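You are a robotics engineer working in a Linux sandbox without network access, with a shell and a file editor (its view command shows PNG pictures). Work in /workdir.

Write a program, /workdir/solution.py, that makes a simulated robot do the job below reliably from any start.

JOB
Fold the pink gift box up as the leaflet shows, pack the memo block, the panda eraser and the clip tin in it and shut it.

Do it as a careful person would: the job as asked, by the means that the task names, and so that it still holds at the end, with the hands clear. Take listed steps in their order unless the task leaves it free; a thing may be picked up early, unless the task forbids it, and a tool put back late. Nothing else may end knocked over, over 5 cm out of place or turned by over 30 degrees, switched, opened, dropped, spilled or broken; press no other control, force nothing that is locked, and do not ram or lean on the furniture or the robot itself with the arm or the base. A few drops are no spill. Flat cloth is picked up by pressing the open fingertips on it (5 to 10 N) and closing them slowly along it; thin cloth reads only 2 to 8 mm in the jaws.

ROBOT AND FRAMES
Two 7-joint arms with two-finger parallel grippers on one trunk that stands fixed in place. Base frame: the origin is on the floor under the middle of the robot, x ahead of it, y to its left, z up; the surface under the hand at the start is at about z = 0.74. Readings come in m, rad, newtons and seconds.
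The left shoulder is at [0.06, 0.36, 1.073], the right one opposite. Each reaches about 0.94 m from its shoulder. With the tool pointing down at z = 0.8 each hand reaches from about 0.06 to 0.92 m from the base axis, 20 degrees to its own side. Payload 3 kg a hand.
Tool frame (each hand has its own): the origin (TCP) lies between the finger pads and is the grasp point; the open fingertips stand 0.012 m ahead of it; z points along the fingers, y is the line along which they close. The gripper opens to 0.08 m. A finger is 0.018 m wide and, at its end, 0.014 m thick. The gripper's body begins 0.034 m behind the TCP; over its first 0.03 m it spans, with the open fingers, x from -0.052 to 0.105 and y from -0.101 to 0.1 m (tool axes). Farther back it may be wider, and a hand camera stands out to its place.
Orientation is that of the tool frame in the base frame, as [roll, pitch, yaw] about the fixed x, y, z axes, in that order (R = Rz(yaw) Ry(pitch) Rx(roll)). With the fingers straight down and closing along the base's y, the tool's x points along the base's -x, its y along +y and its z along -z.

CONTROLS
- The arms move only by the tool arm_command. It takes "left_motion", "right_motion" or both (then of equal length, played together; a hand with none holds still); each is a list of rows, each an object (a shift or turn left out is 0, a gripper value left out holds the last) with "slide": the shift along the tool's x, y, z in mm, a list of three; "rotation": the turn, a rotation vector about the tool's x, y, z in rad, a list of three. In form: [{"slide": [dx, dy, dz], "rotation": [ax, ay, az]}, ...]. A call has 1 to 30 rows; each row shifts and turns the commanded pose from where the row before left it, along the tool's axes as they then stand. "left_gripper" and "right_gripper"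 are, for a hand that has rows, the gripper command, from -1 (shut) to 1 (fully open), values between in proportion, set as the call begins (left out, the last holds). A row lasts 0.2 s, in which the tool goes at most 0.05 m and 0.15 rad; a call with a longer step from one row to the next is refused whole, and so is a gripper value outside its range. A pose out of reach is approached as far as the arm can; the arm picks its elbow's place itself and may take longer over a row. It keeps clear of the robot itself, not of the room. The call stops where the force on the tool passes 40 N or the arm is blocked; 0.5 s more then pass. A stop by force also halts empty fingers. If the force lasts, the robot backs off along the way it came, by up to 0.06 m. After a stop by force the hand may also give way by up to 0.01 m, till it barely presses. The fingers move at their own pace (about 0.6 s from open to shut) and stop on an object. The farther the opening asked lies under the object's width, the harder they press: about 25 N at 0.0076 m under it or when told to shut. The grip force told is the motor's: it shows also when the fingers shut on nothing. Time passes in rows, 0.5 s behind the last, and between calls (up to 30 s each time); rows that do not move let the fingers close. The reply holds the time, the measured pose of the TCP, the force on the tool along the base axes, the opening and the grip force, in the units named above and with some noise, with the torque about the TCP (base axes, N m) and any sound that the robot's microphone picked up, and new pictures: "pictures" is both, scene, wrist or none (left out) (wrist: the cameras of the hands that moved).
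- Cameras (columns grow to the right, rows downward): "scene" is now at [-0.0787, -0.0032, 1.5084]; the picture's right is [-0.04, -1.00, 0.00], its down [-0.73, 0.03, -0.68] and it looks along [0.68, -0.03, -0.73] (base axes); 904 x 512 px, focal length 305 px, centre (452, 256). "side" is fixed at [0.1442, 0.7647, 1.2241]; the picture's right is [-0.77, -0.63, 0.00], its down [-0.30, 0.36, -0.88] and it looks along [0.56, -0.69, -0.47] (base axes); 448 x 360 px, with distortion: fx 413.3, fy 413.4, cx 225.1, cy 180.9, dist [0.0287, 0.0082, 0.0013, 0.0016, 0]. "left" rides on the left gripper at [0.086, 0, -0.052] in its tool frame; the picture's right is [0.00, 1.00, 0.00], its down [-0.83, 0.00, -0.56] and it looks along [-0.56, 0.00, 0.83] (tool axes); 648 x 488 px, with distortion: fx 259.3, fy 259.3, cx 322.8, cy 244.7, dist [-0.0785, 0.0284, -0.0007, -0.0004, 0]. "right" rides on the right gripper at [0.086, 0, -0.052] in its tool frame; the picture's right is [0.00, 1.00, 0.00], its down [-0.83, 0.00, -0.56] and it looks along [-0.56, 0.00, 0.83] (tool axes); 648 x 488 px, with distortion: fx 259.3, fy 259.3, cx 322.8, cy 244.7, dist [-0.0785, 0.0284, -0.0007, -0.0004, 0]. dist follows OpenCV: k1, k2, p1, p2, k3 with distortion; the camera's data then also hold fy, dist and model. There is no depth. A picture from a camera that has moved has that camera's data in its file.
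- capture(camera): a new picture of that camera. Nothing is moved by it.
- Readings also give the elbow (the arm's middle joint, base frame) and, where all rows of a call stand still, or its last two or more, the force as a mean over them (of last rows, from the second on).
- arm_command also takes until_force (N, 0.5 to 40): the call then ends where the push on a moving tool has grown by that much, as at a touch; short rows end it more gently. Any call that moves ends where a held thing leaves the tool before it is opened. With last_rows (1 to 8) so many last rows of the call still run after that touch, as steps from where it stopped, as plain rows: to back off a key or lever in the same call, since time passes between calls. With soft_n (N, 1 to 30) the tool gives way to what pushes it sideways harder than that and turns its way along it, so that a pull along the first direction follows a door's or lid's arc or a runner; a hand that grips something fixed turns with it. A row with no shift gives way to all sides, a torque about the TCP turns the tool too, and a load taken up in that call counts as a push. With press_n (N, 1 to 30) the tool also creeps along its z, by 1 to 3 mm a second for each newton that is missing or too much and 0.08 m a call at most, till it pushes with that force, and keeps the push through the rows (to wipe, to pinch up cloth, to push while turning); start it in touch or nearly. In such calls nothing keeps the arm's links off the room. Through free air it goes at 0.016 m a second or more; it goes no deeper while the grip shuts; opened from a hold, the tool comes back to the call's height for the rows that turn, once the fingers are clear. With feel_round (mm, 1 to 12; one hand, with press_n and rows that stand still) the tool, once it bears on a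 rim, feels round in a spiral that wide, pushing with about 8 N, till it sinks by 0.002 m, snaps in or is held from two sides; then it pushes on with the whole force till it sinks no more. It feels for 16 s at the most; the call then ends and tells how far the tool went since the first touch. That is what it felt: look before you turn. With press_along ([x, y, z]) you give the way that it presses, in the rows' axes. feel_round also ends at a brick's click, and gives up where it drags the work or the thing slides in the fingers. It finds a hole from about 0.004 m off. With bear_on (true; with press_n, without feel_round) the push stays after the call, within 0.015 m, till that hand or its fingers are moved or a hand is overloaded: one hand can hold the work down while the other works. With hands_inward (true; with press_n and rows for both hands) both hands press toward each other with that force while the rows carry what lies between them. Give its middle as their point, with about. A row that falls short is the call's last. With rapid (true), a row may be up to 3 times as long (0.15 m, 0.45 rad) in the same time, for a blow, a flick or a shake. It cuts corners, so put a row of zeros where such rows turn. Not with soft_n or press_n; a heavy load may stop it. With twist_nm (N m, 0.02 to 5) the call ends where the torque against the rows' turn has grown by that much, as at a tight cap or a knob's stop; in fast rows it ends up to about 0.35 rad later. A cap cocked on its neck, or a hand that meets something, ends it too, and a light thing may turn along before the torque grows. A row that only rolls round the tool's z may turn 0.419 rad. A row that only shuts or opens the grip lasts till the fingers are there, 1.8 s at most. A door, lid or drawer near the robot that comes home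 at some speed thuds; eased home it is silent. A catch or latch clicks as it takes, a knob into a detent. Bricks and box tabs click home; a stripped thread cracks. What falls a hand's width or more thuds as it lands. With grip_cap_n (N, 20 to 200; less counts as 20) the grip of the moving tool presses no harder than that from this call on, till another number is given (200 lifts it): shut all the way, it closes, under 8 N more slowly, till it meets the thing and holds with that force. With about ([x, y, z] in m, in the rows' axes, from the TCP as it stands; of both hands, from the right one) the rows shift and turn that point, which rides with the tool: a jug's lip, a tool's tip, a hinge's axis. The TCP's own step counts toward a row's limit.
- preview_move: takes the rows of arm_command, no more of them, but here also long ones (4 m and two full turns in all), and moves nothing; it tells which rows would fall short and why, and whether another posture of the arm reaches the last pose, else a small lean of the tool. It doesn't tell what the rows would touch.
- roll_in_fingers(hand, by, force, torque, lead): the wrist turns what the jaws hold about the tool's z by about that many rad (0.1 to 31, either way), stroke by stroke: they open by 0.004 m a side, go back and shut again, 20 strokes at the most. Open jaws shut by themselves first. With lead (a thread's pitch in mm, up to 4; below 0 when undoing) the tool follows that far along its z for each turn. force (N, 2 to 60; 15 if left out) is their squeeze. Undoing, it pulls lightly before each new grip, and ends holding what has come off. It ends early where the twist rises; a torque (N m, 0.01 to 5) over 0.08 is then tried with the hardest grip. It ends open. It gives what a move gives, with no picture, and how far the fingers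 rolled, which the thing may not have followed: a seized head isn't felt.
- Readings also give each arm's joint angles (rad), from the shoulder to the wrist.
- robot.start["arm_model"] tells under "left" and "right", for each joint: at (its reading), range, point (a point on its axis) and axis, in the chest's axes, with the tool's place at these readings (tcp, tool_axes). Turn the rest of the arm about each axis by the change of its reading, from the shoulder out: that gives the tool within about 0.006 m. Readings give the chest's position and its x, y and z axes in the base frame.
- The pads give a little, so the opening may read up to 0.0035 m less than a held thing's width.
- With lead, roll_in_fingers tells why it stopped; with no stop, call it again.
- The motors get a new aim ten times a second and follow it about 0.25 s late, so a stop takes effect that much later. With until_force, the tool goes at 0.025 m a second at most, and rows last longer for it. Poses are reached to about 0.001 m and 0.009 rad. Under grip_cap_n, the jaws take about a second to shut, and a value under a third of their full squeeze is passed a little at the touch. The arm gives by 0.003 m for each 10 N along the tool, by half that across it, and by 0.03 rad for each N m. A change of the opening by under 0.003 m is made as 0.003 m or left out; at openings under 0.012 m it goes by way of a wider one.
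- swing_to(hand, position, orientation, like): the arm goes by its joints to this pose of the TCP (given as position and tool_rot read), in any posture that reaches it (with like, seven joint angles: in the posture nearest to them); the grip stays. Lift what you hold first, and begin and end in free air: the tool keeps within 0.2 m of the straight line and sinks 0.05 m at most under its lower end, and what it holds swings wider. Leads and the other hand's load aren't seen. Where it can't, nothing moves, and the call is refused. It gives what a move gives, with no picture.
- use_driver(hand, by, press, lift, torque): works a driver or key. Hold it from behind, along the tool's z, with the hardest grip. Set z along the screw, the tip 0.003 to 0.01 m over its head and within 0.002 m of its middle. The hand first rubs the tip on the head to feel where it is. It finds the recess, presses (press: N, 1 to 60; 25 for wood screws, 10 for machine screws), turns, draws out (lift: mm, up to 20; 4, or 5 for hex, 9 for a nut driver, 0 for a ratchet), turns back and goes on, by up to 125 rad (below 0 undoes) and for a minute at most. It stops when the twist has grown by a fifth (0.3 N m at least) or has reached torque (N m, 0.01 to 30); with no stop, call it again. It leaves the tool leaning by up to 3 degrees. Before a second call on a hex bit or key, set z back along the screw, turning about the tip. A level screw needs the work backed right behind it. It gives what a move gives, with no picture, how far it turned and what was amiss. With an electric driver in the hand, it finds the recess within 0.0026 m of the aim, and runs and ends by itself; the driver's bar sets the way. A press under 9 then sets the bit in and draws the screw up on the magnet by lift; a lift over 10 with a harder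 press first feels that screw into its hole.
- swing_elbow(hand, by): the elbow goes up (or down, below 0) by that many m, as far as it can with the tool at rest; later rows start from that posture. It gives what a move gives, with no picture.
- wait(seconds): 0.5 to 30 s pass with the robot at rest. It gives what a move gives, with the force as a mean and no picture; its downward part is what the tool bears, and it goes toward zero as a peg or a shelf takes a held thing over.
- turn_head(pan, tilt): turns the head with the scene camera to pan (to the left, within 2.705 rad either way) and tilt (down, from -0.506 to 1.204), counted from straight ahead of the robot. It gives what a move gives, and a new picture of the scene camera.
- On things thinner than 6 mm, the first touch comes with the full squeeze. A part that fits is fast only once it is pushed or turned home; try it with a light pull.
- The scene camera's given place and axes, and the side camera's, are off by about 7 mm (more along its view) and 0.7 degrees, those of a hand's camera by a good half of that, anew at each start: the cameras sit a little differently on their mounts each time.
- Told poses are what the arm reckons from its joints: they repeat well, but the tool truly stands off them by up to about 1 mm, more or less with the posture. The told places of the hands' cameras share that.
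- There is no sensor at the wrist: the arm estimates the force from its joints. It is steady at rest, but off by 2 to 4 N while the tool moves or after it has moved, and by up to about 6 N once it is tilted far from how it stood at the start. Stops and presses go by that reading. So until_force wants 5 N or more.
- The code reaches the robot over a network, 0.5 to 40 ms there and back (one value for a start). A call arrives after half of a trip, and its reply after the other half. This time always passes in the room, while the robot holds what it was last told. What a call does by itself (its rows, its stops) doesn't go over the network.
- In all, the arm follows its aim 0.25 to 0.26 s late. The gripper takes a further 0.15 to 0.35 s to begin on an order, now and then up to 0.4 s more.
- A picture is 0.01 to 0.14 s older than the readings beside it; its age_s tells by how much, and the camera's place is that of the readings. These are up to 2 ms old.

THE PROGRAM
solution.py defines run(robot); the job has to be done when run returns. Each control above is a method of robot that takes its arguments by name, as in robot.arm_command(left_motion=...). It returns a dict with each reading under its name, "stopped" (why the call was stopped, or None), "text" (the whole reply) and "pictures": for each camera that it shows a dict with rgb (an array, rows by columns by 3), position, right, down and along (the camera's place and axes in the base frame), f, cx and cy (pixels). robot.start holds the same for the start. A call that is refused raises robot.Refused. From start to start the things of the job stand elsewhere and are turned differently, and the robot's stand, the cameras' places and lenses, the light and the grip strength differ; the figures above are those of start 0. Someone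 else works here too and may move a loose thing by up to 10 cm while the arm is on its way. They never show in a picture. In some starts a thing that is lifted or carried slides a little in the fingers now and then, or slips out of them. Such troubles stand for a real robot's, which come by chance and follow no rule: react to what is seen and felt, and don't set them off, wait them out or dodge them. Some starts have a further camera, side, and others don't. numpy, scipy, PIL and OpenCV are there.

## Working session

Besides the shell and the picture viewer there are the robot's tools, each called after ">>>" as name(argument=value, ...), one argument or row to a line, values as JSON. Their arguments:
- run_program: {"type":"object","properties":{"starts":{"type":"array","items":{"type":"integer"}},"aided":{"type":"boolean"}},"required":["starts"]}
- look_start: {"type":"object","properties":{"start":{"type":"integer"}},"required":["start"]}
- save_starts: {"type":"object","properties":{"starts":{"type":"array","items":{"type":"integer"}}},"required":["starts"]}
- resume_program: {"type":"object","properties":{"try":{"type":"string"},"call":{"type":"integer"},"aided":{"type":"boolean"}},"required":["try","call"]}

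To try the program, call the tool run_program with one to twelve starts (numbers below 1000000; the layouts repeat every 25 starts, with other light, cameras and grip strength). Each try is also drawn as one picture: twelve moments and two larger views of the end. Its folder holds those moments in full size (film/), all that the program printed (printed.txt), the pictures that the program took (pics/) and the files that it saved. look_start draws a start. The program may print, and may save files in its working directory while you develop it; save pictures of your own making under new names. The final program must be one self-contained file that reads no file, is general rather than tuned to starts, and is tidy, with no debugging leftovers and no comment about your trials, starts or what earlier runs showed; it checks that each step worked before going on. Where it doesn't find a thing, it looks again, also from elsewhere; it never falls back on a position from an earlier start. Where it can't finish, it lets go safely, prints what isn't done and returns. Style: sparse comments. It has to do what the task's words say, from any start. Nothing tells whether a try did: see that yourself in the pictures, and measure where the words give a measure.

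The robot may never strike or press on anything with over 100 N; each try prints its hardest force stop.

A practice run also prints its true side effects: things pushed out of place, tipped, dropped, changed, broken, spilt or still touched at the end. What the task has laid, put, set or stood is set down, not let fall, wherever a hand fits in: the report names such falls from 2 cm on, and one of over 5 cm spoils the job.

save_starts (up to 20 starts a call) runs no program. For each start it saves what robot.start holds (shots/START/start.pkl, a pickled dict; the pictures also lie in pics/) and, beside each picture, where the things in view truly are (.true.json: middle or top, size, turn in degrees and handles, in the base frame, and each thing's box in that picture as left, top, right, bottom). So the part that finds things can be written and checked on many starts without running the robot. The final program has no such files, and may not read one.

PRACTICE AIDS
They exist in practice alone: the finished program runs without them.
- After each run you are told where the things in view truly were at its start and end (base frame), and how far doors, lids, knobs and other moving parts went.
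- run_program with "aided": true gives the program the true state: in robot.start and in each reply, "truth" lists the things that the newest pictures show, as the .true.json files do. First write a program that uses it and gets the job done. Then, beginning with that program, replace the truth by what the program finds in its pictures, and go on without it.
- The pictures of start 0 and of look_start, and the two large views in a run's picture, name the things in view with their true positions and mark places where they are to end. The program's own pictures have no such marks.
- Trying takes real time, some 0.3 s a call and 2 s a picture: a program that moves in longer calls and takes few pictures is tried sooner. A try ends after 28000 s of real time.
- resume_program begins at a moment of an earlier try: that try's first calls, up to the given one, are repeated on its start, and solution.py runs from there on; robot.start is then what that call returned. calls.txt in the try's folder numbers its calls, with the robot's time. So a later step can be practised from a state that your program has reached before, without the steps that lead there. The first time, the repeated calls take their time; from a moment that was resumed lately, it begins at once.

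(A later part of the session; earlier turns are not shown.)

```bash
cd /workdir; cat dev/fold.py dev/job1.py dev/main.py
```

```text
def pusher(hinge, out, axes):
    """The pose for a fingertip whose leading lower edge is so far out from a crease and so high."""
    k = int(abs(axes[:, 1] @ out) > abs(axes[:, 0] @ out))
    corner = -np.sign(axes[:, k] @ out) * FINGER[k] * axes[:, k] + TIP * axes[:, 2]
    corner = corner + np.sign(-axes[2, 1 - k]) * FINGER[1 - k] * axes[:, 1 - k] * (abs(axes[2, 1 - k]) > 0.02)
    return lambda reach, height: (hinge + out * reach + UP * height - corner, axes)


def by_finger(corner, tilt, opening):
    """The pose, closing along v, that puts the inner corner of the fingertip toward the lid at a (v, z)."""
    axes = rx(tilt) @ ALONG
    return vec(0, *corner) - opening / 2 * axes[:, 1] - TIP * axes[:, 2], axes


def on_inner(front, top, inner, tilt, opening):
    """One fingertip on the inner wall's outer face, with whichever of its corners comes first."""
    slope = front + top + inner
    leading = FINGER[1] * (slope + tilt < 180)
    corner = vec(-END, 1.5) + 1.5 * vec(-sind(slope), -cosd(slope)) - leading * vec(cosd(tilt), sind(tilt))
    for length, a in ((WALL, front), (ROLL, front + top), (32 + leading, slope)):
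        corner += length * vec(-cosd(a), sind(a))
    return by_finger(corner, tilt, opening)


def by_flap(back, flap):
    """The pose that pinches the flap while the lid and the back wall lie in one plane."""
    point = vec(0, END, 1.5) + (WALL + LID) * vec(0, cosd(back), sind(back)) + 28 * vec(0, cosd(back + flap), sind(back + flap))
    return point, rx(back + flap - 90) @ ALONG


def on_lid(wall, lid, length):
    """The left fingertip on the lid's outer face; late in the arc it rolls onto its rear edge."""
    a = wall + lid
    tilt = min(50, 195 - a)
    axes = rx(-tilt) @ LEFT
    rolled = a > 180 - tilt
    length -= 2 * FINGER[0] * rolled
    point = vec(0, END + WALL * cosd(wall) + length * cosd(a) + 1.5 * sind(a),
                1.5 + WALL * sind(wall) + length * sind(a) - 1.5 * cosd(a))
    return point - TIP * axes[:, 2] - (1 if rolled else -1) * FINGER[0] * axes[:, 0], axes


def astride(lid):
    """One left finger on the lid, the other behind the back wall."""
    axes = rx(lid - 98) @ ALONG
    length = 79 * axes[1, 1] / sind(lid) - 2
    point = vec(0, END - length * sind(lid) + 1.5 * cosd(lid), 1.5 + WALL + length * cosd(lid) + 1.5 * sind(lid))
    return point + 40 * axes[:, 1] - TIP * axes[:, 2], axes


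class Folder(Worker):
    """The single strokes. A crease keeps little more than half its bend, so each is bent well past its angle."""

    def pry(self, hand, hinge, out, length, axes, angle=50):
        """Lifts a flat panel by its edge, far enough that it stays off the table."""
        tip, preload = pusher(hinge, out, axes), 5
        dip = 0.4 if out[0] < 0 else -0.7       # a push away from the robot bends the arm down by itself
        self.visit(hand, *tip(length + 7, 16), opening=0)
        self.go(hand, tip(length + 7, 6), step=3)
        self.go(hand, tip(length + 7, -4), step=0.7, until_force=6)
        ground = self.where(hand)[2] - tip(0, 0)[0][2]
        for low in ground - 0.8 * np.arange(3):
            self.go(hand, tip(length + 7, ground + 1), step=8)
            self.go(hand, tip(length + 7, low + 0.5), step=0.7)
            idle = self.arms.force(hand)
            if not self.go(hand, tip(length - 8, low + 0.5), step=1.5, until_force=6):
                break
        else:
            raise Stuck("the fingertip finds no edge")
        edge = (self.where(hand) - tip(0, 0)[0]) @ out
        self.go(hand, tip(edge + 2, low + 0.5), tip(edge + 2, low + dip), tip(edge - preload, low + dip), step=1.8)
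        preload += np.clip((10 - (self.arms.force(hand) - idle) @ self.box.axes @ out) / 2, 0, 2)
        self.go(hand, tip(edge - preload, low + dip + 0.4))
        for part in np.array_split(np.linspace(0, angle, 13)[1:], 3):
            self.go(hand, *[tip(edge - preload - length * (1 - cosd(a)), low + length * sind(a)) for a in part],
                    step=0.09 * length)
        self.arms.wait(1)
        self.go(hand, tip(length + 8, 0.55 * length), step=8)

    def bend(self, hand, hinge, out, length, axes, angle, dwell):
        tip, below = pusher(hinge, out, axes), 9

        def on(a):
            radius, drop = (length, below) if a <= 90 else (length - below, 0)
            return tip(radius * cosd(a) + 1.5 * sind(a) - 3, 1.5 - 1.5 * cosd(a) + radius * sind(a) - drop)

        self.visit(hand, *tip(length + 6, on(18)[0][2] - tip(0, 0)[0][2]), opening=0)
        for part in np.array_split(np.linspace(18, angle, 18), 2):
            self.go(hand, *[on(a) for a in part], step=7)
        self.arms.wait(dwell)
        self.go(hand, on((angle + 95) / 2), on(95), tip(22, length - below), step=15)

    def tuck_ear(self, hand, side, end, axes):
        """Ploughs an ear round with one finger while the other backs the side wall."""
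        def at(inward, along, z=30, opening=34):
            return vec(side * (SIDE - inward + opening / 2), end * (EAR + along + FINGER[0]), z + TIP), axes

        self.visit(hand, *at(-32, 42), opening=34)
        if not self.go(hand, at(-14, 42), at(5, 35.5, 32), at(17, 21, 33.5), at(22, 4, 33.5), at(22, -12, 32),
                       step=5, until_force=12):
            self.go(hand, at(10, 42, 34), step=5)
            raise Stuck("an ear jams")
        self.go(hand, at(20, -24, 30, 22), at(18, -38, 30, 20), step=4, opening=20)
        self.arms.wait(5)
        self.go(hand, at(19, -20, 30, 20), at(19, 12, 30, 20), step=8)

    def roll_in(self, bias):
        """One finger tips the inner wall over and down while the other keeps the front wall from falling back.

        The front wall stays short of upright, or it would push the ears under the inner wall."""
        hand, wide = "right", 45
        front, top, inner = map(self.angle, ("front", "top", "inner"))

        def behind(tilt, z, opening, gap=0):
            """The outer fingertip so high behind the front wall."""
            slack = (3 - bias) * min(1, tilt / 20) + gap
            corner = -END - 0.7 - slack + opening * cosd(tilt), z + opening * sind(tilt)
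            return by_finger(corner, tilt, opening)

        if top + inner < 66:
            states = [*np.linspace((front, top, inner, 25), (88 + bias, top, inner, 32), 6),
                      *np.linspace((88 + bias, top, inner, 32), (85 + bias, 66 - inner, inner, 36), 7)[1:]]
            way_in = [on_inner(*state, wide) for state in states]
            self.visit(hand, way_in[0][0] - 25 * V, way_in[0][1], height=130, opening=wide)
            self.go(hand, *way_in, step=4)
        else:       # the walls are curled enough to be taken straight from behind
            self.visit(hand, *behind(44, 46, wide, 53), height=130, opening=wide)
            self.go(hand, behind(44, 33, wide, 35), behind(44, 34, wide), step=4)
        for tilt, z, opening in ((36, 22, wide), (24, 24, 40), (10, 25, 35)):
            if not self.go(hand, behind(tilt, z, opening), step=2.5, opening=opening, until_force=17):
                self.go(hand, behind(24, 34, wide), behind(36, 36, wide), behind(40, 36, wide, 45), step=6, opening=wide)
                raise Stuck("the inner wall jams")
        for z in (18, 12, 6):
            self.go(hand, behind(0, z, 31), step=2.5, opening=31, until_force=22)

    def pinch_front(self, tilt):
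        """Squeezes the two walls together and rocks the tabs into their slots."""
        hand = "right"
        for _ in range(2):
            self.go(hand, (vec(0, -73, 6 + TIP), ALONG), step=2, opening=0)
        for a in range(5, tilt + 1, 5):
            self.go(hand, (vec(0, -END - 1.5, 8) + rx(a) @ vec(0, 10.5 - 0.28 * a, TIP), rx(a) @ ALONG), step=1)
            self.arms.wait(0.5)
        self.go(hand, (vec(0, -EAR, 7 + TIP), ALONG), step=1)
        self.arms.wait(1)
        self.go(hand, (vec(0, -76, 8 + TIP), ALONG), step=2, opening=31)
        self.arms.wait(1)

    def raise_back(self):
        """Swings the back wall up by the flap, and gives the flap its bend again on the way back."""
        hand = "left"
        point, axes = by_flap(0, 70)
        self.visit(hand, point + vec(0, 13, 25), axes, height=150, opening=40)
        self.go(hand, (point + 13 * V, axes), (point, axes), step=5)
        try:
            self.arms.grip(hand, 0)
            if self.arms.opening(hand) > 0.8:
                for part in np.array_split(np.linspace((0, 70), (91, 25), 25)[1:], 3):
                    self.go(hand, *[by_flap(*state) for state in part], step=8, slack=25)
                self.arms.wait(4)
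                self.go(hand, *[by_flap(*state) for state in np.linspace((91, 25), (42, 98), 14)[1:]], step=8, slack=25)
                self.arms.wait(2)
        finally:
            self.arms.grip(hand, 40)
        point, axes = self.above(hand, 0)
        self.go(hand, (point - 45 * axes[:, 2], axes), step=8)

    def open_lid(self):
        """Pushes a lid that has sprung up well back, or it would come down before the back wall is upright."""
        tip, back, lid = pusher(END * V, -V, LEFT), self.angle("back"), self.angle("lid")
        path = [tip(6 * sind(b + a) - WALL * cosd(b) - 147 * cosd(b + a), WALL * sind(b) + 147 * sind(b + a) + 6 * cosd(b + a))
                for b, a in (*np.linspace((back, lid), (0, lid), 5), *np.linspace((0, lid), (0, 23), 4))]
        self.visit("left", path[0][0] - 55 * V, LEFT, height=260, opening=0)
        self.go("left", *path, step=5, until_force=14)
        self.arms.wait(4)
        self.go("left", path[-3], (path[-4][0] + vec(0, -70, 50), LEFT), step=15)

    def swing_lid(self):
        """The back wall comes upright before the lid goes down, or the wings would land on the ears."""
        hand = "left"
        self.visit(hand, *on_lid(25, 0, 215), height=260, opening=0)
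        self.go(hand, on_lid(25, 0, 130))
        self.go(hand, *[on_lid(a, 0, 128 + a / 30) for a in (45, 60, 75)], step=15)
        if self.go(hand, *[on_lid(90, a, 131 + a / 25) for a in (0, 10, 20, 30, 38)], step=5, until_force=14):
            self.go("right", (vec(0, -130, 70), rx(35) @ RIGHT), (vec(0, -170, 110), rx(45) @ RIGHT), opening=40)
            if self.go(hand, *[on_lid(90, a, 133) for a in (48, 58, 65, 73)], step=5, until_force=14):
                return
        raise Stuck("the lid jams")

    def tuck(self):
        """The left hand takes lid and back wall between its fingers, the right pushes the flap in."""
        low, tip = (pusher(vec(0, 0, 0), -V, rx(tilt) @ RIGHT) for tilt in (45, 33))
        self.go("right", low(73, 152), low(42, 131), opening=44)
        self.go("right", low(42, 106.5), step=6)
        self.go("left", self.above("left", 150))
        point, axes = astride(70)
        self.go("left", (point + vec(0, 39, 70), axes), (point + vec(0, 14, 30), axes), opening=80)
        if not self.go("left", (point + 9 * V, axes), (point, axes), step=4, until_force=14):
            raise Stuck("the fingers miss the back wall")
        self.go("right", low(57, 130))
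        for extra in (0, 2, 4):
            self.go("right", tip(110, 125), tip(98, 103), step=20)
            self.go("right", tip(92, 91), tip(88.5, 85), tip(82, 79.5), tip(74.5, 76), tip(63.5 - extra, 75), step=2)
            for lid, height in ((73, 73), (76, 71), (79, 69)):
                self.go("right", tip(64 - extra, height), step=4)
                self.go("left", astride(lid), step=4)
            self.go("right", tip(81, 74), tip(156, 110), step=15)
            self.go("left", *[astride(lid) for lid in (82, 85, 88, 90, 92, 93)], step=2, until_force=12)
            if self.where("left")[2] < astride(93)[0][2] + 3.5:
                break
            self.go("left", *[astride(lid) for lid in (84, 77, 70)], step=3)        # the flap has stayed outside
        self.arms.wait(3)
        point, axes = self.above("left", 0)
        self.go("left", (point + vec(0, 4, 7), axes), (point + vec(0, 4, 17), axes), (point + vec(0, 4, 100), axes), step=10)


class Job(Packer):
    """The steps. Panels are pried from the table or from over its edge, never from right at the edge."""

    def prepare(self):
        self.find_tray(self.find_blank())
        self.calibrate()
        self.find_edge()
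        x = self.edge + 95 if self.edge >= 450 else max(560, self.edge + 185)
        self.goal = Frame(x, max(180, self.tray_reach() + 230), TABLE, 0)
        self.lay_out()

    def fold_sides(self):
        ranges = {side: (0, 99) for side in SIDES.values()}

        def act(attempt):
            if self.least(ranges) < 12:
                self.secure("right", vec(10, -66, CARD), rx(18) @ RIGHT)
                for s, side in SIDES.items():
                    if self.angle(side) < 12:
                        self.pry("left", vec(s * SIDE, 55, 0), s * U, WALL, LEFT)
                        self.angles[side] = 21
            self.secure("right", vec(10, -160, CARD), rx(5) @ RIGHT, ranges)
            for s in (-1, 1):
                if self.least(ranges) >= 12 and self.angle(SIDES[s]) < 80:
                    self.bend("left", vec(s * SIDE, 0, 0), s * U, WALL, rx(-8) @ LEFT, 158, 6)
                    self.angles[SIDES[s]] = 86

        def stand():
            self.look("left", ranges)
            return self.least(ranges) >= 80

        self.persist(act, stand, "the side walls don't stand", tries=8)

    def fold_ears(self, end):
        hand, axes = ("left", LEFT) if end > 0 else ("right", rx(12) @ RIGHT)
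        ears = {f"{side} {ENDS[end]} ear": s for s, side in SIDES.items()}
        x = max(560, self.edge + 45)
        self.goal = Frame(x, max(180, self.tray_reach() + 222), TABLE, -min(6, (x - 560) / 6))

        def act(attempt):
            self.shift()
            if end > 0:
                self.secure("right", vec(10, -160, CARD), RIGHT)
            else:
                self.secure("left", vec(10, 170, CARD), LEFT)
            for ear, s in ears.items():
                if self.angle(ear) < 70:
                    self.tuck_ear(hand, s, end, axes)
                    self.angles[ear] = 91

        def stay_in():
            self.look(hand, {ear: (-12, 108) for ear in ears})
            return self.least(ears) >= 70

        self.persist(act, stay_in, "the ears don't stay in")

    def raise_front(self):
        def act(attempt):
            if self.angle("front") < 16:
                self.secure("left", vec(0, 45, CARD), rx(-12) @ ALONG, pose=(vec(0, -150, 200), RIGHT), opening=0)
                self.pry("right", vec(0, -END, 0), -V, FRONT, ALONG, 52)
                self.angles["front"] = 22
            self.secure("left", vec(10, 190, CARD), LEFT, {"front": (0, 60)}, newtons=15)
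            if self.angle("front") >= 16:
                self.bend("right", vec(0, -END, 0), -V, FRONT, ALONG, 92, 2)
                self.angles.update(front=48, top=4, inner=1)

        def is_up():
            self.look("right", {"front": (0, 75), "top": (0, 60)})
            return self.angle("front") > 38

        self.persist(act, is_up, "the front wall doesn't come up", tries=7)

    def roll_front(self):
        heard = len(self.arms.sounds)

        def clicked():
            return any("click" in sound for sound in self.arms.sounds[heard:])

        def act(attempt):
            if attempt:
                self.secure("left", vec(10, 190, CARD), LEFT, pose=HIGH_UP, newtons=15)
            try:
                self.roll_in((0, -2, 1, -3)[attempt])
                for tilt in (15, 20, 25):
                    if not clicked():
                        self.pinch_front(tilt)
            finally:
                self.arms.grip("right", max(34, self.arms.opening("right") + 8))
            self.go("right", self.above("right", 110), step=15)

        def locked():
            if clicked():
                self.angles.update(front=89, top=83, inner=97)
                self.look("right", {"front": (30, 96)})
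            else:
                self.angles.update(front=51, top=56, inner=25)
                self.look("right", {"front": (30, 96), "top": (0, 90), "inner": (0, 75)}, HIGH_UP)
            return clicked() and self.angle("front") > 80

        self.persist(act, locked, "the tabs aren't in their slots")

    def fold_lid(self):
        """Creases the wings and the flap while the lid still lies flat and can be held down."""
        y = max(80, self.tray_reach() + 110)
        furthest = min(600, SHOULDER[0] + np.sqrt(840 ** 2 - (y + 175 - SHOULDER[1]) ** 2))
        x = np.clip(furthest, self.edge + 45, self.edge + 100) if self.edge >= 445 else max(560, self.edge + 155)
        self.goal = Frame(x, y, TABLE, 0)
        wings = {f"{side} wing": s for s, side in SIDES.items()}
        hinge, axes = vec(0, END + WALL + LID, 0), rx(-17) @ LEFT

        def act(attempt):
            self.shift()
            self.secure("right", vec(np.clip(furthest - x, -25, 0), 165, CARD), rx(18) @ RIGHT, pose=OVER_LID, newtons=26, opening=30)
            for wing, s in wings.items():
                if s < 0 and self.angle(wing) < 86:
                    self.elbow_out(vec(-LID_SIDE - WING, 260, 110), axes)
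                if self.angle(wing) < 12:
                    self.pry("left", vec(s * LID_SIDE, 260, 0), s * U, WING, axes)
                if self.angle(wing) < 86:
                    self.bend("left", vec(s * LID_SIDE, 260, 0), s * U, WING, axes, 154 + 3 * attempt, 5)
                    self.angles[wing] = 88
            if self.angle("flap") < 12:
                self.pry("left", hinge + 50 * U, V, FLAP, ALONG)
            if self.angle("flap") < 45:
                self.bend("left", hinge, V, FLAP, LEFT, 98, 2)
                self.angles["flap"] = 56

        def stay_up():
            self.look("left", {name: (0, 99) for name in (*wings, "flap")}, OVER_LID)
            return self.least(wings) >= 86 and self.angle("flap") >= 45

        self.persist(act, stay_up, "the lid's wings and flap don't stay up", tries=8)

    def hold_front(self, pose=OVER_ALL):
        self.secure("right", vec(0, -86, WALL + 4), rx(35) @ RIGHT, pose=pose, newtons=18, opening=60)

    def fold_back(self):
        def act(attempt):
            if self.angle("flap") < 40 and self.angle("back") < 8:
                self.fold_lid()
            self.goal = Frame(max(self.goal.origin[0], self.edge + 102), self.goal.origin[1], TABLE, 0)
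            self.shift()
            self.hold_front()
            self.raise_back()
            self.angles.update(back=32, lid=4)

        def is_up():
            self.look("left", {"back": (0, 72), "lid": (0, 45), "flap": (0, 75)}, OVER_ALL)
            return self.angle("back") + self.angle("lid") / 2 > 25

        self.persist(act, is_up, "the back wall stays flat")

    def shut(self):
        self.goal = Frame(self.goal.origin[0], max(self.goal.origin[1], self.tray_reach() + 140), TABLE, 0)
        guesses = [dict(back=back, lid=lid, flap=flap)
                   for back, lid, flap in ((88, 93, 86), (52, 51, 44), (76, 51, 44), (45, 10, 55))]

        def act(attempt):
            self.shift()
            if self.angle("lid") > 38:
                self.hold_front(BESIDE)
                self.open_lid()
                self.angles.update(back=6, lid=30)
                self.look("left", {"back": (0, 45), "lid": (0, 45), "flap": (0, 75)}, OVER_ALL)
            self.hold_front()
            self.swing_lid()
            self.box = Frame(*self.box.out(-10 * V), self.box.yaw)
            self.angles.update(back=90, lid=71)
            self.look("right", pose=AT_FRONT)
            self.tuck()

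        def stays_shut():
            self.park("right", *AT_FRONT)
            self.park("left", *BESIDE)
            self.arms.wait(3)
            self.look("left", pose=BESIDE, guesses=guesses)
            return self.angle("back") + self.angle("lid") > 170

        self.persist(act, stays_shut, "the lid doesn't stay shut")

    def let_go(self):
        """Puts a load back where it was taken from, and lifts the open hands away."""
        with contextlib.suppress(Stuck, self.robot.Refused):
            if self.source and self.holding():
                self.set_down(self.source)
        with contextlib.suppress(Stuck, self.robot.Refused):
            self.retreat()


def run(robot):
    job = Job(robot)
    steps = [
        ("laying the box out", job.prepare),
        ("the side walls", job.fold_sides),
        ("the back ears", lambda: job.fold_ears(1)),
        ("the front ears", lambda: job.fold_ears(-1)),
        ("the front wall", job.raise_front),
        ("the tabs", job.roll_front),
        ("the wings and the flap", job.fold_lid),
        ("the back wall", job.fold_back),
        ("the packing", job.pack_all),
        ("shutting the lid", job.shut),
    ]
    for done, (_, step) in enumerate(steps):
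        try:
            step()
        except (Failed, Stuck, robot.Refused) as trouble:
            job.let_go()
            print(f"Stopped: {trouble}. Not done: {', '.join(name for name, _ in steps[done:])}.")
            return
    print("The box is folded, packed and shut.")
```

```bash
cd /workdir; cat dev/pack.py dev/see.py
```

```text
class Packer(Folder):
    CARRY = WALL + 36       # the TCP's height with an item in the hand

    def __init__(self, robot):
        super().__init__(robot)
        self.items, self.source = {}, None

    def floor(self, place):
        if (np.abs(self.box.into(place.origin)[:2]) < (SIDE, END)).all():
            return TABLE + CARD
        return TRAY_FLOOR if (np.abs(self.tray.into(place.origin)[:2]) < vec(*TRAY) / 2).all() else TABLE

    def sight(self, view, name, around, span):
        score, place = search_item(view, ITEMS[name], around.origin, span, self.floor(around))
        if self.floor(place) != self.floor(around):
            score, place = search_item(view, ITEMS[name], place.origin, 10, self.floor(place))
        if score > ITEMS[name].enough:
            self.items[name] = place
            return place

    def bearing_of(self, place):
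        """A place's direction from the right shoulder, and how far it lies beyond the upright hand's reach."""
        x, y = place.origin[:2] - SHOULDER
        return np.degrees(np.arctan2(y, x)), max(0, np.hypot(x, y) - REACH)

    def over(self, place, height):
        """The right hand's pose over a place, in the box's frame. It leans for far places."""
        direction, beyond = self.bearing_of(place)
        lean = min(22, beyond / 3.1 / max(0.5, cosd(place.yaw - direction)))
        axes = rz(place.yaw - self.box.yaw) @ ry(-lean) @ ALONG
        return self.box.into(place.origin + UP * height) - 7 * axes[:, 2] * (1, 1, 0), axes

    def survey(self, name):
        """Looks for an item where it was last, then over the tray, the box and the table around."""
        middle = (self.box.origin + self.tray.origin) / 2
        spots = [self.items.get(name, self.tray).origin, self.tray.origin, self.box.origin, middle,
                 middle + 130 * U, self.tray.origin - 160 * V, middle - 130 * U, self.tray.origin + 130 * U]
        for spot in spots:
            around = Frame(*spot, 0)
            view = self.view_from("right", *self.over(Frame(*(spot - 30 * U), 0), 230))
            for other in ITEMS:
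                if other in self.items and other != name:
                    self.sight(view, other, self.items[other], 60)
                elif other != name:
                    self.sight(view, other, around, 200)
            place = self.sight(view, name, around, 200)
            if place:
                return place
        raise Failed(f"the {name} isn't to be seen")

    def clearance(self, name, place, spread):
        """The least room that the other items leave for fingers so far to either side of a place."""
        tips = [place.out(s * spread * V) for s in (1, -1)]
        return min((np.linalg.norm((tip - other.origin)[:2]) - 42 for tip in tips
                    for key, other in self.items.items() if key != name), default=50)

    def grasp_on(self, name, place):
        """The grasp, as a frame whose y the jaws close along, that leaves the fingers most room."""
        direction, beyond = self.bearing_of(place)

        def merit(grasp):
            gaps = [self.clearance(name, grasp, 42), 12]
            if self.floor(place) == TABLE + CARD:
                gaps += [(vec(SIDE - 17, END - 20) - np.abs(self.box.into(grasp.out(s * 42 * V))[:2])).min() for s in (1, -1)]
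            return min(gaps) - abs(grasp.yaw - direction) * (1 + beyond) / 20

        yaws = place.yaw + 90 + max(ITEMS[name].period, 10) * np.arange(-36, 37)
        return max((Frame(*place.origin[:2], self.floor(place), yaw) for yaw in yaws if -50 <= yaw < 130), key=merit)

    def spot_for(self, name):
        """The item's place in the box, or the nearest one that is free."""
        own_u, own_v, yaw = ITEMS[name].place
        own = self.box.out(vec(own_u, own_v, CARD))
        spots = [Frame(*self.box.out(vec(u, v, CARD)), self.box.yaw + yaw)
                 for u in (own_u, -42, -20, 0, 20, 42) for v in (own_v, -20, 0, 52 if yaw else 32)]
        return max(spots, key=lambda spot: min(self.clearance(name, spot, 36), self.clearance(name, spot, 0) - 16, 0)
                   - np.linalg.norm(spot.origin - own) / 50)

    def holding(self):
        return 44 < self.arms.opening("right") < 54

    def pick(self, name):
        """Returns whether the item hangs in the right hand."""
        hand, place = "right", self.survey(name)
        for _ in range(3):
            seen = self.sight(self.view_from(hand, *self.over(self.grasp_on(name, place), 100)), name, place, 60)
            if seen is None:
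                return False
            place, steady = seen, np.linalg.norm(seen.origin - place.origin) < 12
            if steady:
                break
        self.source = grasp = self.grasp_on(name, place)
        self.go(hand, self.over(grasp, 85), self.over(grasp, TIP + 58), opening=70)
        if self.go(hand, self.over(grasp, TIP + 7), step=5, until_force=7):
            self.arms.grip(hand, 0)
            if self.holding():
                self.go(hand, self.above(hand, self.CARRY), step=15, carrying=True)
                return self.holding()
        self.arms.grip(hand, 70)
        self.go(hand, self.above(hand, self.CARRY))
        return False

    def set_down(self, spot):
        """Lowers the load, and lets go only where it has come down to the floor. Returns whether the hand is free."""
        hand = "right"
        self.go(hand, self.above(hand, self.CARRY), self.over(spot, TABLE + self.CARRY - spot.origin[2]), step=20, carrying=True)
        if self.holding() and self.go(hand, self.over(spot, TIP + 27), step=5, until_force=6, carrying=True):
            self.go(hand, self.over(spot, TIP + 2), step=2, until_force=5, carrying=True)
        free = not self.holding() or self.where(hand)[2] < TIP + 25
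        if free:
            self.arms.grip(hand, 62)
        self.go(hand, self.above(hand, self.CARRY), step=20, carrying=True)
        return free

    def packed(self, name):
        if self.holding():
            return False
        place = self.survey(name)
        corners = np.array([self.box.into(place.out(corner)) for corner in ITEMS[name].corners])
        return (np.abs(corners[:, 0]) < 80).all() and (np.abs(corners[:, 1] - 6) < 68).all()

    def pack(self, name):
        def act(attempt):
            if not self.holding() and self.box.distance(self.goal) > 30:
                self.shift()
                self.park("left", *OVER_ALL)
            if self.holding() or self.pick(name):
                self.look("left", pose=OVER_ALL)
                spot = self.spot_for(name)
                if self.box.distance(self.goal) < 40 and self.set_down(spot):
                    self.items[name] = spot
                else:
                    self.set_down(self.source)

        self.persist(act, lambda: self.packed(name), f"the {name} isn't in the box", tries=7)

    def pack_all(self):
        missing = list(ITEMS)
        for _ in range(3):
            for name in missing:
                self.pack(name)
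            missing = [name for name in ITEMS if not self.packed(name)]
            if not missing:
                return
        raise Failed(f"the {missing[0]} doesn't stay in the box")


def sample(image, pixels):
    flat = pixels.reshape(-1, 2)
    return map_coordinates(image, [flat[:, 1], flat[:, 0]], order=1, mode="nearest").reshape(pixels.shape[:-1])


PINK = np.float32([1, -1.7, 0.7])       # weights of the log colours; blind to warm or cool light


class View:
    """A picture with its camera. A mount is the camera's error: a shift (mm) and a turn (degrees) in its axes."""

    def __init__(self, camera, picture, mount):
        self.camera, self.picture, self.mount = camera, picture, mount
        rgb = cv2.GaussianBlur(picture["rgb"].astype(np.float32), (0, 0), 0.7) + 4
        self.size = vec(*rgb.shape[1::-1])
        if camera in HANDS:
            self.size[1] = picture["cy"] + 0.32 * picture["f"]      # the fingers begin here
        pinkness = np.log(rgb) @ PINK
        cloth = (rgb[..., 1] >= np.percentile(rgb[..., 1], 60)) & (rgb.max(2) < 254)
        cloth &= pinkness <= np.percentile(pinkness[cloth], 30) + 0.12
        rgb /= np.median(rgb[cloth], axis=0)
        red, green, blue = np.moveaxis(rgb, 2, 0)
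        self.warm, self.cool, self.light = np.log(red / green), np.log(blue / green), np.log(green)
        self.redness, self.pinkness = red - green, np.log(rgb) @ PINK - 0.17

    def moved(self, mounts):
        other = copy.copy(self)
        other.mount = mounts.get(self.camera, self.mount)
        return other

    def pose(self, mount=None):
        mount = self.mount if mount is None else mount
        axes = np.array([self.picture[key] for key in ("right", "down", "along")], float).T
        return 1000 * vec(*self.picture["position"]) + axes @ mount[:3], axes @ turn(mount[3:], 1)

    def project(self, points, mount=None):
        position, axes = self.pose(mount)
        local = (points - position) @ axes
        x, y = np.clip(local[..., :2] / np.maximum(local[..., 2:], 1e-6), -3, 3).T
        k1, k2, p1, p2, k3 = self.picture.get("dist", np.zeros(5))
        r2 = x * x + y * y
        radial = 1 + r2 * (k1 + r2 * (k2 + r2 * k3))
        x, y = (x * radial + 2 * p1 * x * y + p2 * (r2 + 2 * x * x), y * radial + p1 * (r2 + 2 * y * y) + 2 * p2 * x * y)
        f = self.picture["f"]
        return np.array([f * x + self.picture["cx"] - 0.5, self.picture.get("fy", f) * y + self.picture["cy"] - 0.5]).T

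    def inside(self, pixels, margin=0):
        return ((pixels >= margin) & (pixels <= self.size - 1 - margin)).all(-1)

    def plan(self, image, xs, ys, z):
        """The image laid out on a level plane (rows along x), and where the camera sees that plane."""
        grid = np.stack([*np.meshgrid(xs, ys, indexing="ij"), np.full((len(xs), len(ys)), z)], -1)
        pixels = self.project(grid).astype(np.float32)
        flat = cv2.remap(image.astype(np.float32), pixels[..., 0], pixels[..., 1], cv2.INTER_LINEAR)
        return flat, self.inside(pixels)

    def shadow(self, points, z):
        """Where the camera's rays through the points meet a level plane."""
        position = self.pose()[0]
        return position + (points - position) * (z - position[2]) / (points[:, 2:] - position[2])

    def outline(self, box, angles, reach, among=True):
        """Pairs the model's edges that show with the nearest step from pink to not pink."""
        places = folded(angles)
        eyes = {name: rot.T @ (box.into(self.pose()[0]) - shift) for name, (rot, shift) in places.items()}
        eye = np.array([eyes[name] for name in EDGE_NAMES])
        points = EDGE_POINTS + CARD * UP * (eye[:, 2:] > 0)
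        ray = (eye - points) / np.linalg.norm(eye - points, axis=1, keepdims=True)

        def seen(points):
            return self.project(placed(box, places, EDGE_NAMES, points))

        def met(points, beyond):
            """Whether the ray through each point meets another panel, up to so many times the point's distance."""
            spots, meets = placed(Frame(0, 0, 0, 0), places, EDGE_NAMES, points), np.zeros(len(points), bool)
            for name, (rot, shift) in places.items():
                way = (spots - shift) @ rot - eyes[name]
                part = (CARD / 2 - eyes[name][2]) / (way[:, 2] + 1e-9)
                meets |= (part > 0) & (part < beyond) & (EDGE_NAMES != name) & within(
                    PANELS[name][3], eyes[name] + way * part[:, None])
            return meets

        pixels = seen(points)
        normal = (seen(points + EDGE_WAYS) - pixels) @ vec((0, 1), (-1, 0))
        normal /= np.linalg.norm(normal, axis=1, keepdims=True) + 1e-9
        normal *= np.sign(np.sum(normal * (pixels - seen(points - 5 * EDGE_OUTS)), 1, keepdims=True))
        wide = np.sum(normal * (pixels - seen(points - 25 * EDGE_OUTS)), 1) > 4
        free = ~met(points + 2.5 * EDGE_OUTS, 9) & ~met(points + 7 * EDGE_OUTS, 9) & (EDGE_CUTS | (EDGE_NAMES != "base"))
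        cut = EDGE_CUTS & (np.sum(ray * EDGE_OUTS, 1) > 0.55)
        keep = np.flatnonzero(among & (free | cut) & wide & ~met(points - 3 * EDGE_OUTS, 0.99) & self.inside(pixels, 6))
        steps = np.arange(-reach - 3, reach + 3.1, 0.5)
        lines = pixels[keep, None] + normal[keep, None] * steps[:, None]
        redness, pink = sample(self.redness, lines), sample(self.pinkness, lines)
        fall = redness[:, 4:-8] - redness[:, 8:-4]
        fall = fall * (pink[:, :-12] > 0) * (np.minimum(pink[:, 12:], pink[:, 9:-3]) < 0.03)
        best = np.argmax(fall * (1 - 0.4 * np.abs(steps[6:-6]) / reach), 1)
        near = np.abs(np.arange(fall.shape[1]) - best[:, None]) <= 3
        weight = np.maximum(fall - 0.5 * fall[np.arange(len(best)), best][:, None], 0) * near
        offset = (weight * steps[6:-6]).sum(1) / (weight.sum(1) + 1e-9)
        found = fall.max(1, initial=0) > 0.035
        use = keep[found]
        return EDGE_NAMES[use], points[use], normal[use], pixels[use] + normal[use] * offset[found, None], len(keep)


class Fit:
    """The box's place, and the angles and mounts left free, that lay its outline on the pictures."""

    def __init__(self, views, box, angles, loose=None, calibrate=(), reaches=(14, 8, 4, 3)):
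        loose = loose or {}
        mounts = {view.camera: view.mount for view in views if view.camera in calibrate}
        start = np.r_[box.origin[:2], box.yaw, [angles.get(name, 0) for name in loose], *mounts.values()]
        spread = np.r_[60, 60, 20, list(loose.values()), [4, 4, 4, 0.4, 0.4, 0.4] * len(mounts)]

        def unpack(x):
            own = x[3 + len(loose):].reshape(-1, 6)
            return Frame(x[0], x[1], TABLE, x[2]), {**angles, **dict(zip(loose, x[3:]))}, dict(zip(mounts, own))

        def misses(x):
            frame, bends, own = unpack(x)
            places = folded(bends)
            return np.concatenate([
                np.sum(normal * (view.project(placed(frame, places, names, points), own.get(view.camera)) - goal), 1)
                for view, (names, points, normal, goal, _) in zip(views, pairs)])

        x = start.copy()
        for reach in reaches:
            self.box, self.angles, self.mounts = unpack(x)
            pairs = [view.moved(self.mounts).outline(self.box, self.angles, reach) for view in views]
            miss = misses(x)
            slopes = np.array([(misses(x + 0.05 * e) - miss) / 0.05 for e in np.eye(len(x))]).T
            change = np.zeros(len(x))
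            for scale in (reach / 2, reach / 3, reach / 4, reach / 5):
                weight = 1 / (1 + ((miss + slopes @ change) / scale) ** 2) ** 2
                stiffness = slopes.T * weight @ slopes + np.diag(spread ** -2.0)
                change = np.linalg.solve(stiffness, (start - x) / spread ** 2 - slopes.T * weight @ miss)
            x += change
        self.box, self.angles, self.mounts = unpack(x)
        self.pairs, self.miss = pairs, misses(x)
        self.doubt = np.sqrt(np.diag(np.linalg.inv(stiffness)))
        self.matched = np.sum(np.abs(self.miss) < 1.5)
        self.share = self.matched / max(1, sum(pair[4] for pair in pairs))
        self.good = self.matched >= 30 and self.share >= 0.45 and self.doubt[:2].max() < 1.8


def family(name):
    return [name] + [kin for child, panel in PANELS.items() if panel[0] == name for kin in family(child)]


def measure(view, box, angles, ranges):
    """Fits the box to a view, trying each of the named panels over its whole range."""
    def support(name, angle):
        trial = {**angles, name: angle}
        names, points, normal, goal, count = view.outline(box, trial, 2, np.isin(EDGE_NAMES, family(name)))
        return len(names) - 0.4 * count - 0.03 * abs(angle - angles.get(name, 0))

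    loose = {name: 5 for name, panel in PANELS.items() if name in angles or name in ranges or panel[0] in angles}
    fit = Fit([view], box, angles, loose)
    box, angles = fit.box, dict(fit.angles)
    for name, (low, high) in ranges.items():
        angles[name] = max([angles[name], *range(low, high + 1, 3)], key=lambda angle: support(name, angle))
    return Fit([view], box, angles, loose, reaches=(6, 4, 3))


def match(views, evidence, shape, around, span, cell, yaws, z, ring=20):
    """Slides and turns a shape over a level plane. Returns how well it covers the evidence (at most 1), and where.

    evidence(view) is an image from -1 to 1; shape(yaw) gives convex outlines about the origin."""
    half = int((max(np.abs(part).max() for part in shape(0)) * 1.45 + ring) / cell)
    xs, ys = (middle + cell * np.arange(-half - span // cell, half + span // cell + 1) for middle in around[:2])
    plan = np.zeros((len(xs), len(ys)), np.float32)
    for view in reversed(views):
        flat, seen = view.plan(evidence(view), xs, ys, z)
        plan[seen] = flat[seen]
    disc = cv2.getStructuringElement(cv2.MORPH_ELLIPSE, (2 * int(ring / cell) + 1,) * 2)
    best = (-1, None)
    for yaw in yaws:
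        mask = np.zeros((2 * half + 1,) * 2, np.uint8)
        for part in shape(yaw):
            cv2.fillConvexPoly(mask, cv2.convexHull(np.round(8 * (part[:, 1::-1] / cell + half)).astype(np.int32)), 1, shift=3)
        border = cv2.dilate(mask, disc) - mask
        pattern = (mask / mask.sum() - border / border.sum()) / 2
        _, score, _, (j, i) = cv2.minMaxLoc(cv2.matchTemplate(plan, pattern.astype(np.float32), cv2.TM_CCORR))
        if score > best[0]:
            best = score, Frame(xs[i + half], ys[j + half], TABLE, yaw)
    return best


def soft(image, width=0.08):
    return np.clip(image / width, -1, 1)


def block(length, width, height=0):
    return np.array([(x * length / 2, y * width / 2, z * height / 2) for x in (-1, 1) for y in (-1, 1) for z in (-1, 1)])


def search_box(views, near, angles, span, swing):
    def shape(yaw):
        parts = [(np.c_[vec(*PANELS[name][3]), np.full(len(PANELS[name][3]), CARD)] @ rot.T + shift) @ rz(yaw).T
                 for name, (rot, shift) in folded(angles).items()]
        return [views[0].shadow(near.origin + part, TABLE + CARD) - near.origin for part in parts]

    return match(views, lambda view: soft(view.pinkness), shape, near.origin, span, 5,
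                 near.yaw + np.arange(-swing, swing + 1, 3), TABLE + CARD)


def search_tray(views, around, span):
    return match(views, lambda view: soft(np.minimum(view.cool - view.warm - 0.2, -view.light - 0.2)),
                 lambda yaw: [block(*TRAY) @ rz(yaw).T], around, span, 4, range(-90, 90, 3), TABLE + 9)


def search_edge(view, box):
    """The x of the table's front edge, where the bright cloth ends, or None."""
    xs, ys = np.arange(250, box.origin[0] + 20, 2.0), box.origin[1] + np.arange(-450, 400, 4.0)
    (light, seen), pinkness = view.plan(view.light, xs, ys, TABLE), view.plan(view.pinkness, xs, ys, TABLE)[0]
    bare = seen & (pinkness < 0)
    votes = (bare[6:] & bare[:-6] & (light[6:] > -0.4) & (light[6:] - light[:-6] > 0.15)).sum(1)
    if votes.max(initial=0) < 20:
        return None
    last = np.flatnonzero(votes >= 0.7 * votes.max())[-1]
    return xs[last + 1]


def yellow(view):
    return np.minimum(-view.cool - 0.28, 0.25 - np.abs(view.warm))


def teal(view):
    return -view.warm - np.abs(view.cool) - 0.17


def white(view):
    """White that is brighter than its surroundings, as a thing on the cloth is within its own shadow."""
    around = cv2.GaussianBlur(view.light, (0, 0), 3000 / (view.pose()[0][2] - TABLE))
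    return np.minimum(np.minimum(view.light - around - 0.02, view.light + 0.9), 0.24 - np.hypot(view.warm, view.cool))


# The corners of what shows in its colour, the turn that leaves it the same, the score that counts as found,
# and its place and turn in the box.
Item = namedtuple("Item", "corners period colour enough place")
DISC = np.array([(24.5 * cosd(a), 24.5 * sind(a), z) for a in range(0, 360, 15) for z in (-9, 9)])
ITEMS = {
    "memo block": Item(block(50, 50, 18), 90, yellow, 0.6, (36, 16, 0)),
    "clip tin": Item(DISC, 1, teal, 0.5, (-36, 16, 0)),
    "panda eraser": Item(block(50, 28) + 8 * UP, 180, white, 0.6, (0, -35, 90)),
}


def search_item(view, item, around, span, floor):
    """How well the item's best place fits, and that place."""
    gaps = 9 if view.pose()[0][2] < TABLE + 200 else 5
    image = cv2.morphologyEx(soft(item.colour(view)), cv2.MORPH_CLOSE, np.ones((gaps, gaps), np.uint8))
    z, found = floor + 9, Frame(around[0], around[1], TABLE, 0)

    def shape(yaw):
        middle = vec(*found.origin[:2], z)
        return [view.shadow(middle + item.corners @ rz(yaw).T, z) - middle]

    for reach, cell, step in ((span, 2.5, 10), (10, 1, 5), (4, 0.5, 1)):
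        yaws = np.arange(0, item.period, step) if step > 1 else found.yaw + np.arange(-4, 5)
        score, found = match([view], lambda _: image, shape, found.origin, reach, cell, yaws, z, ring=7)
    return score, found
```

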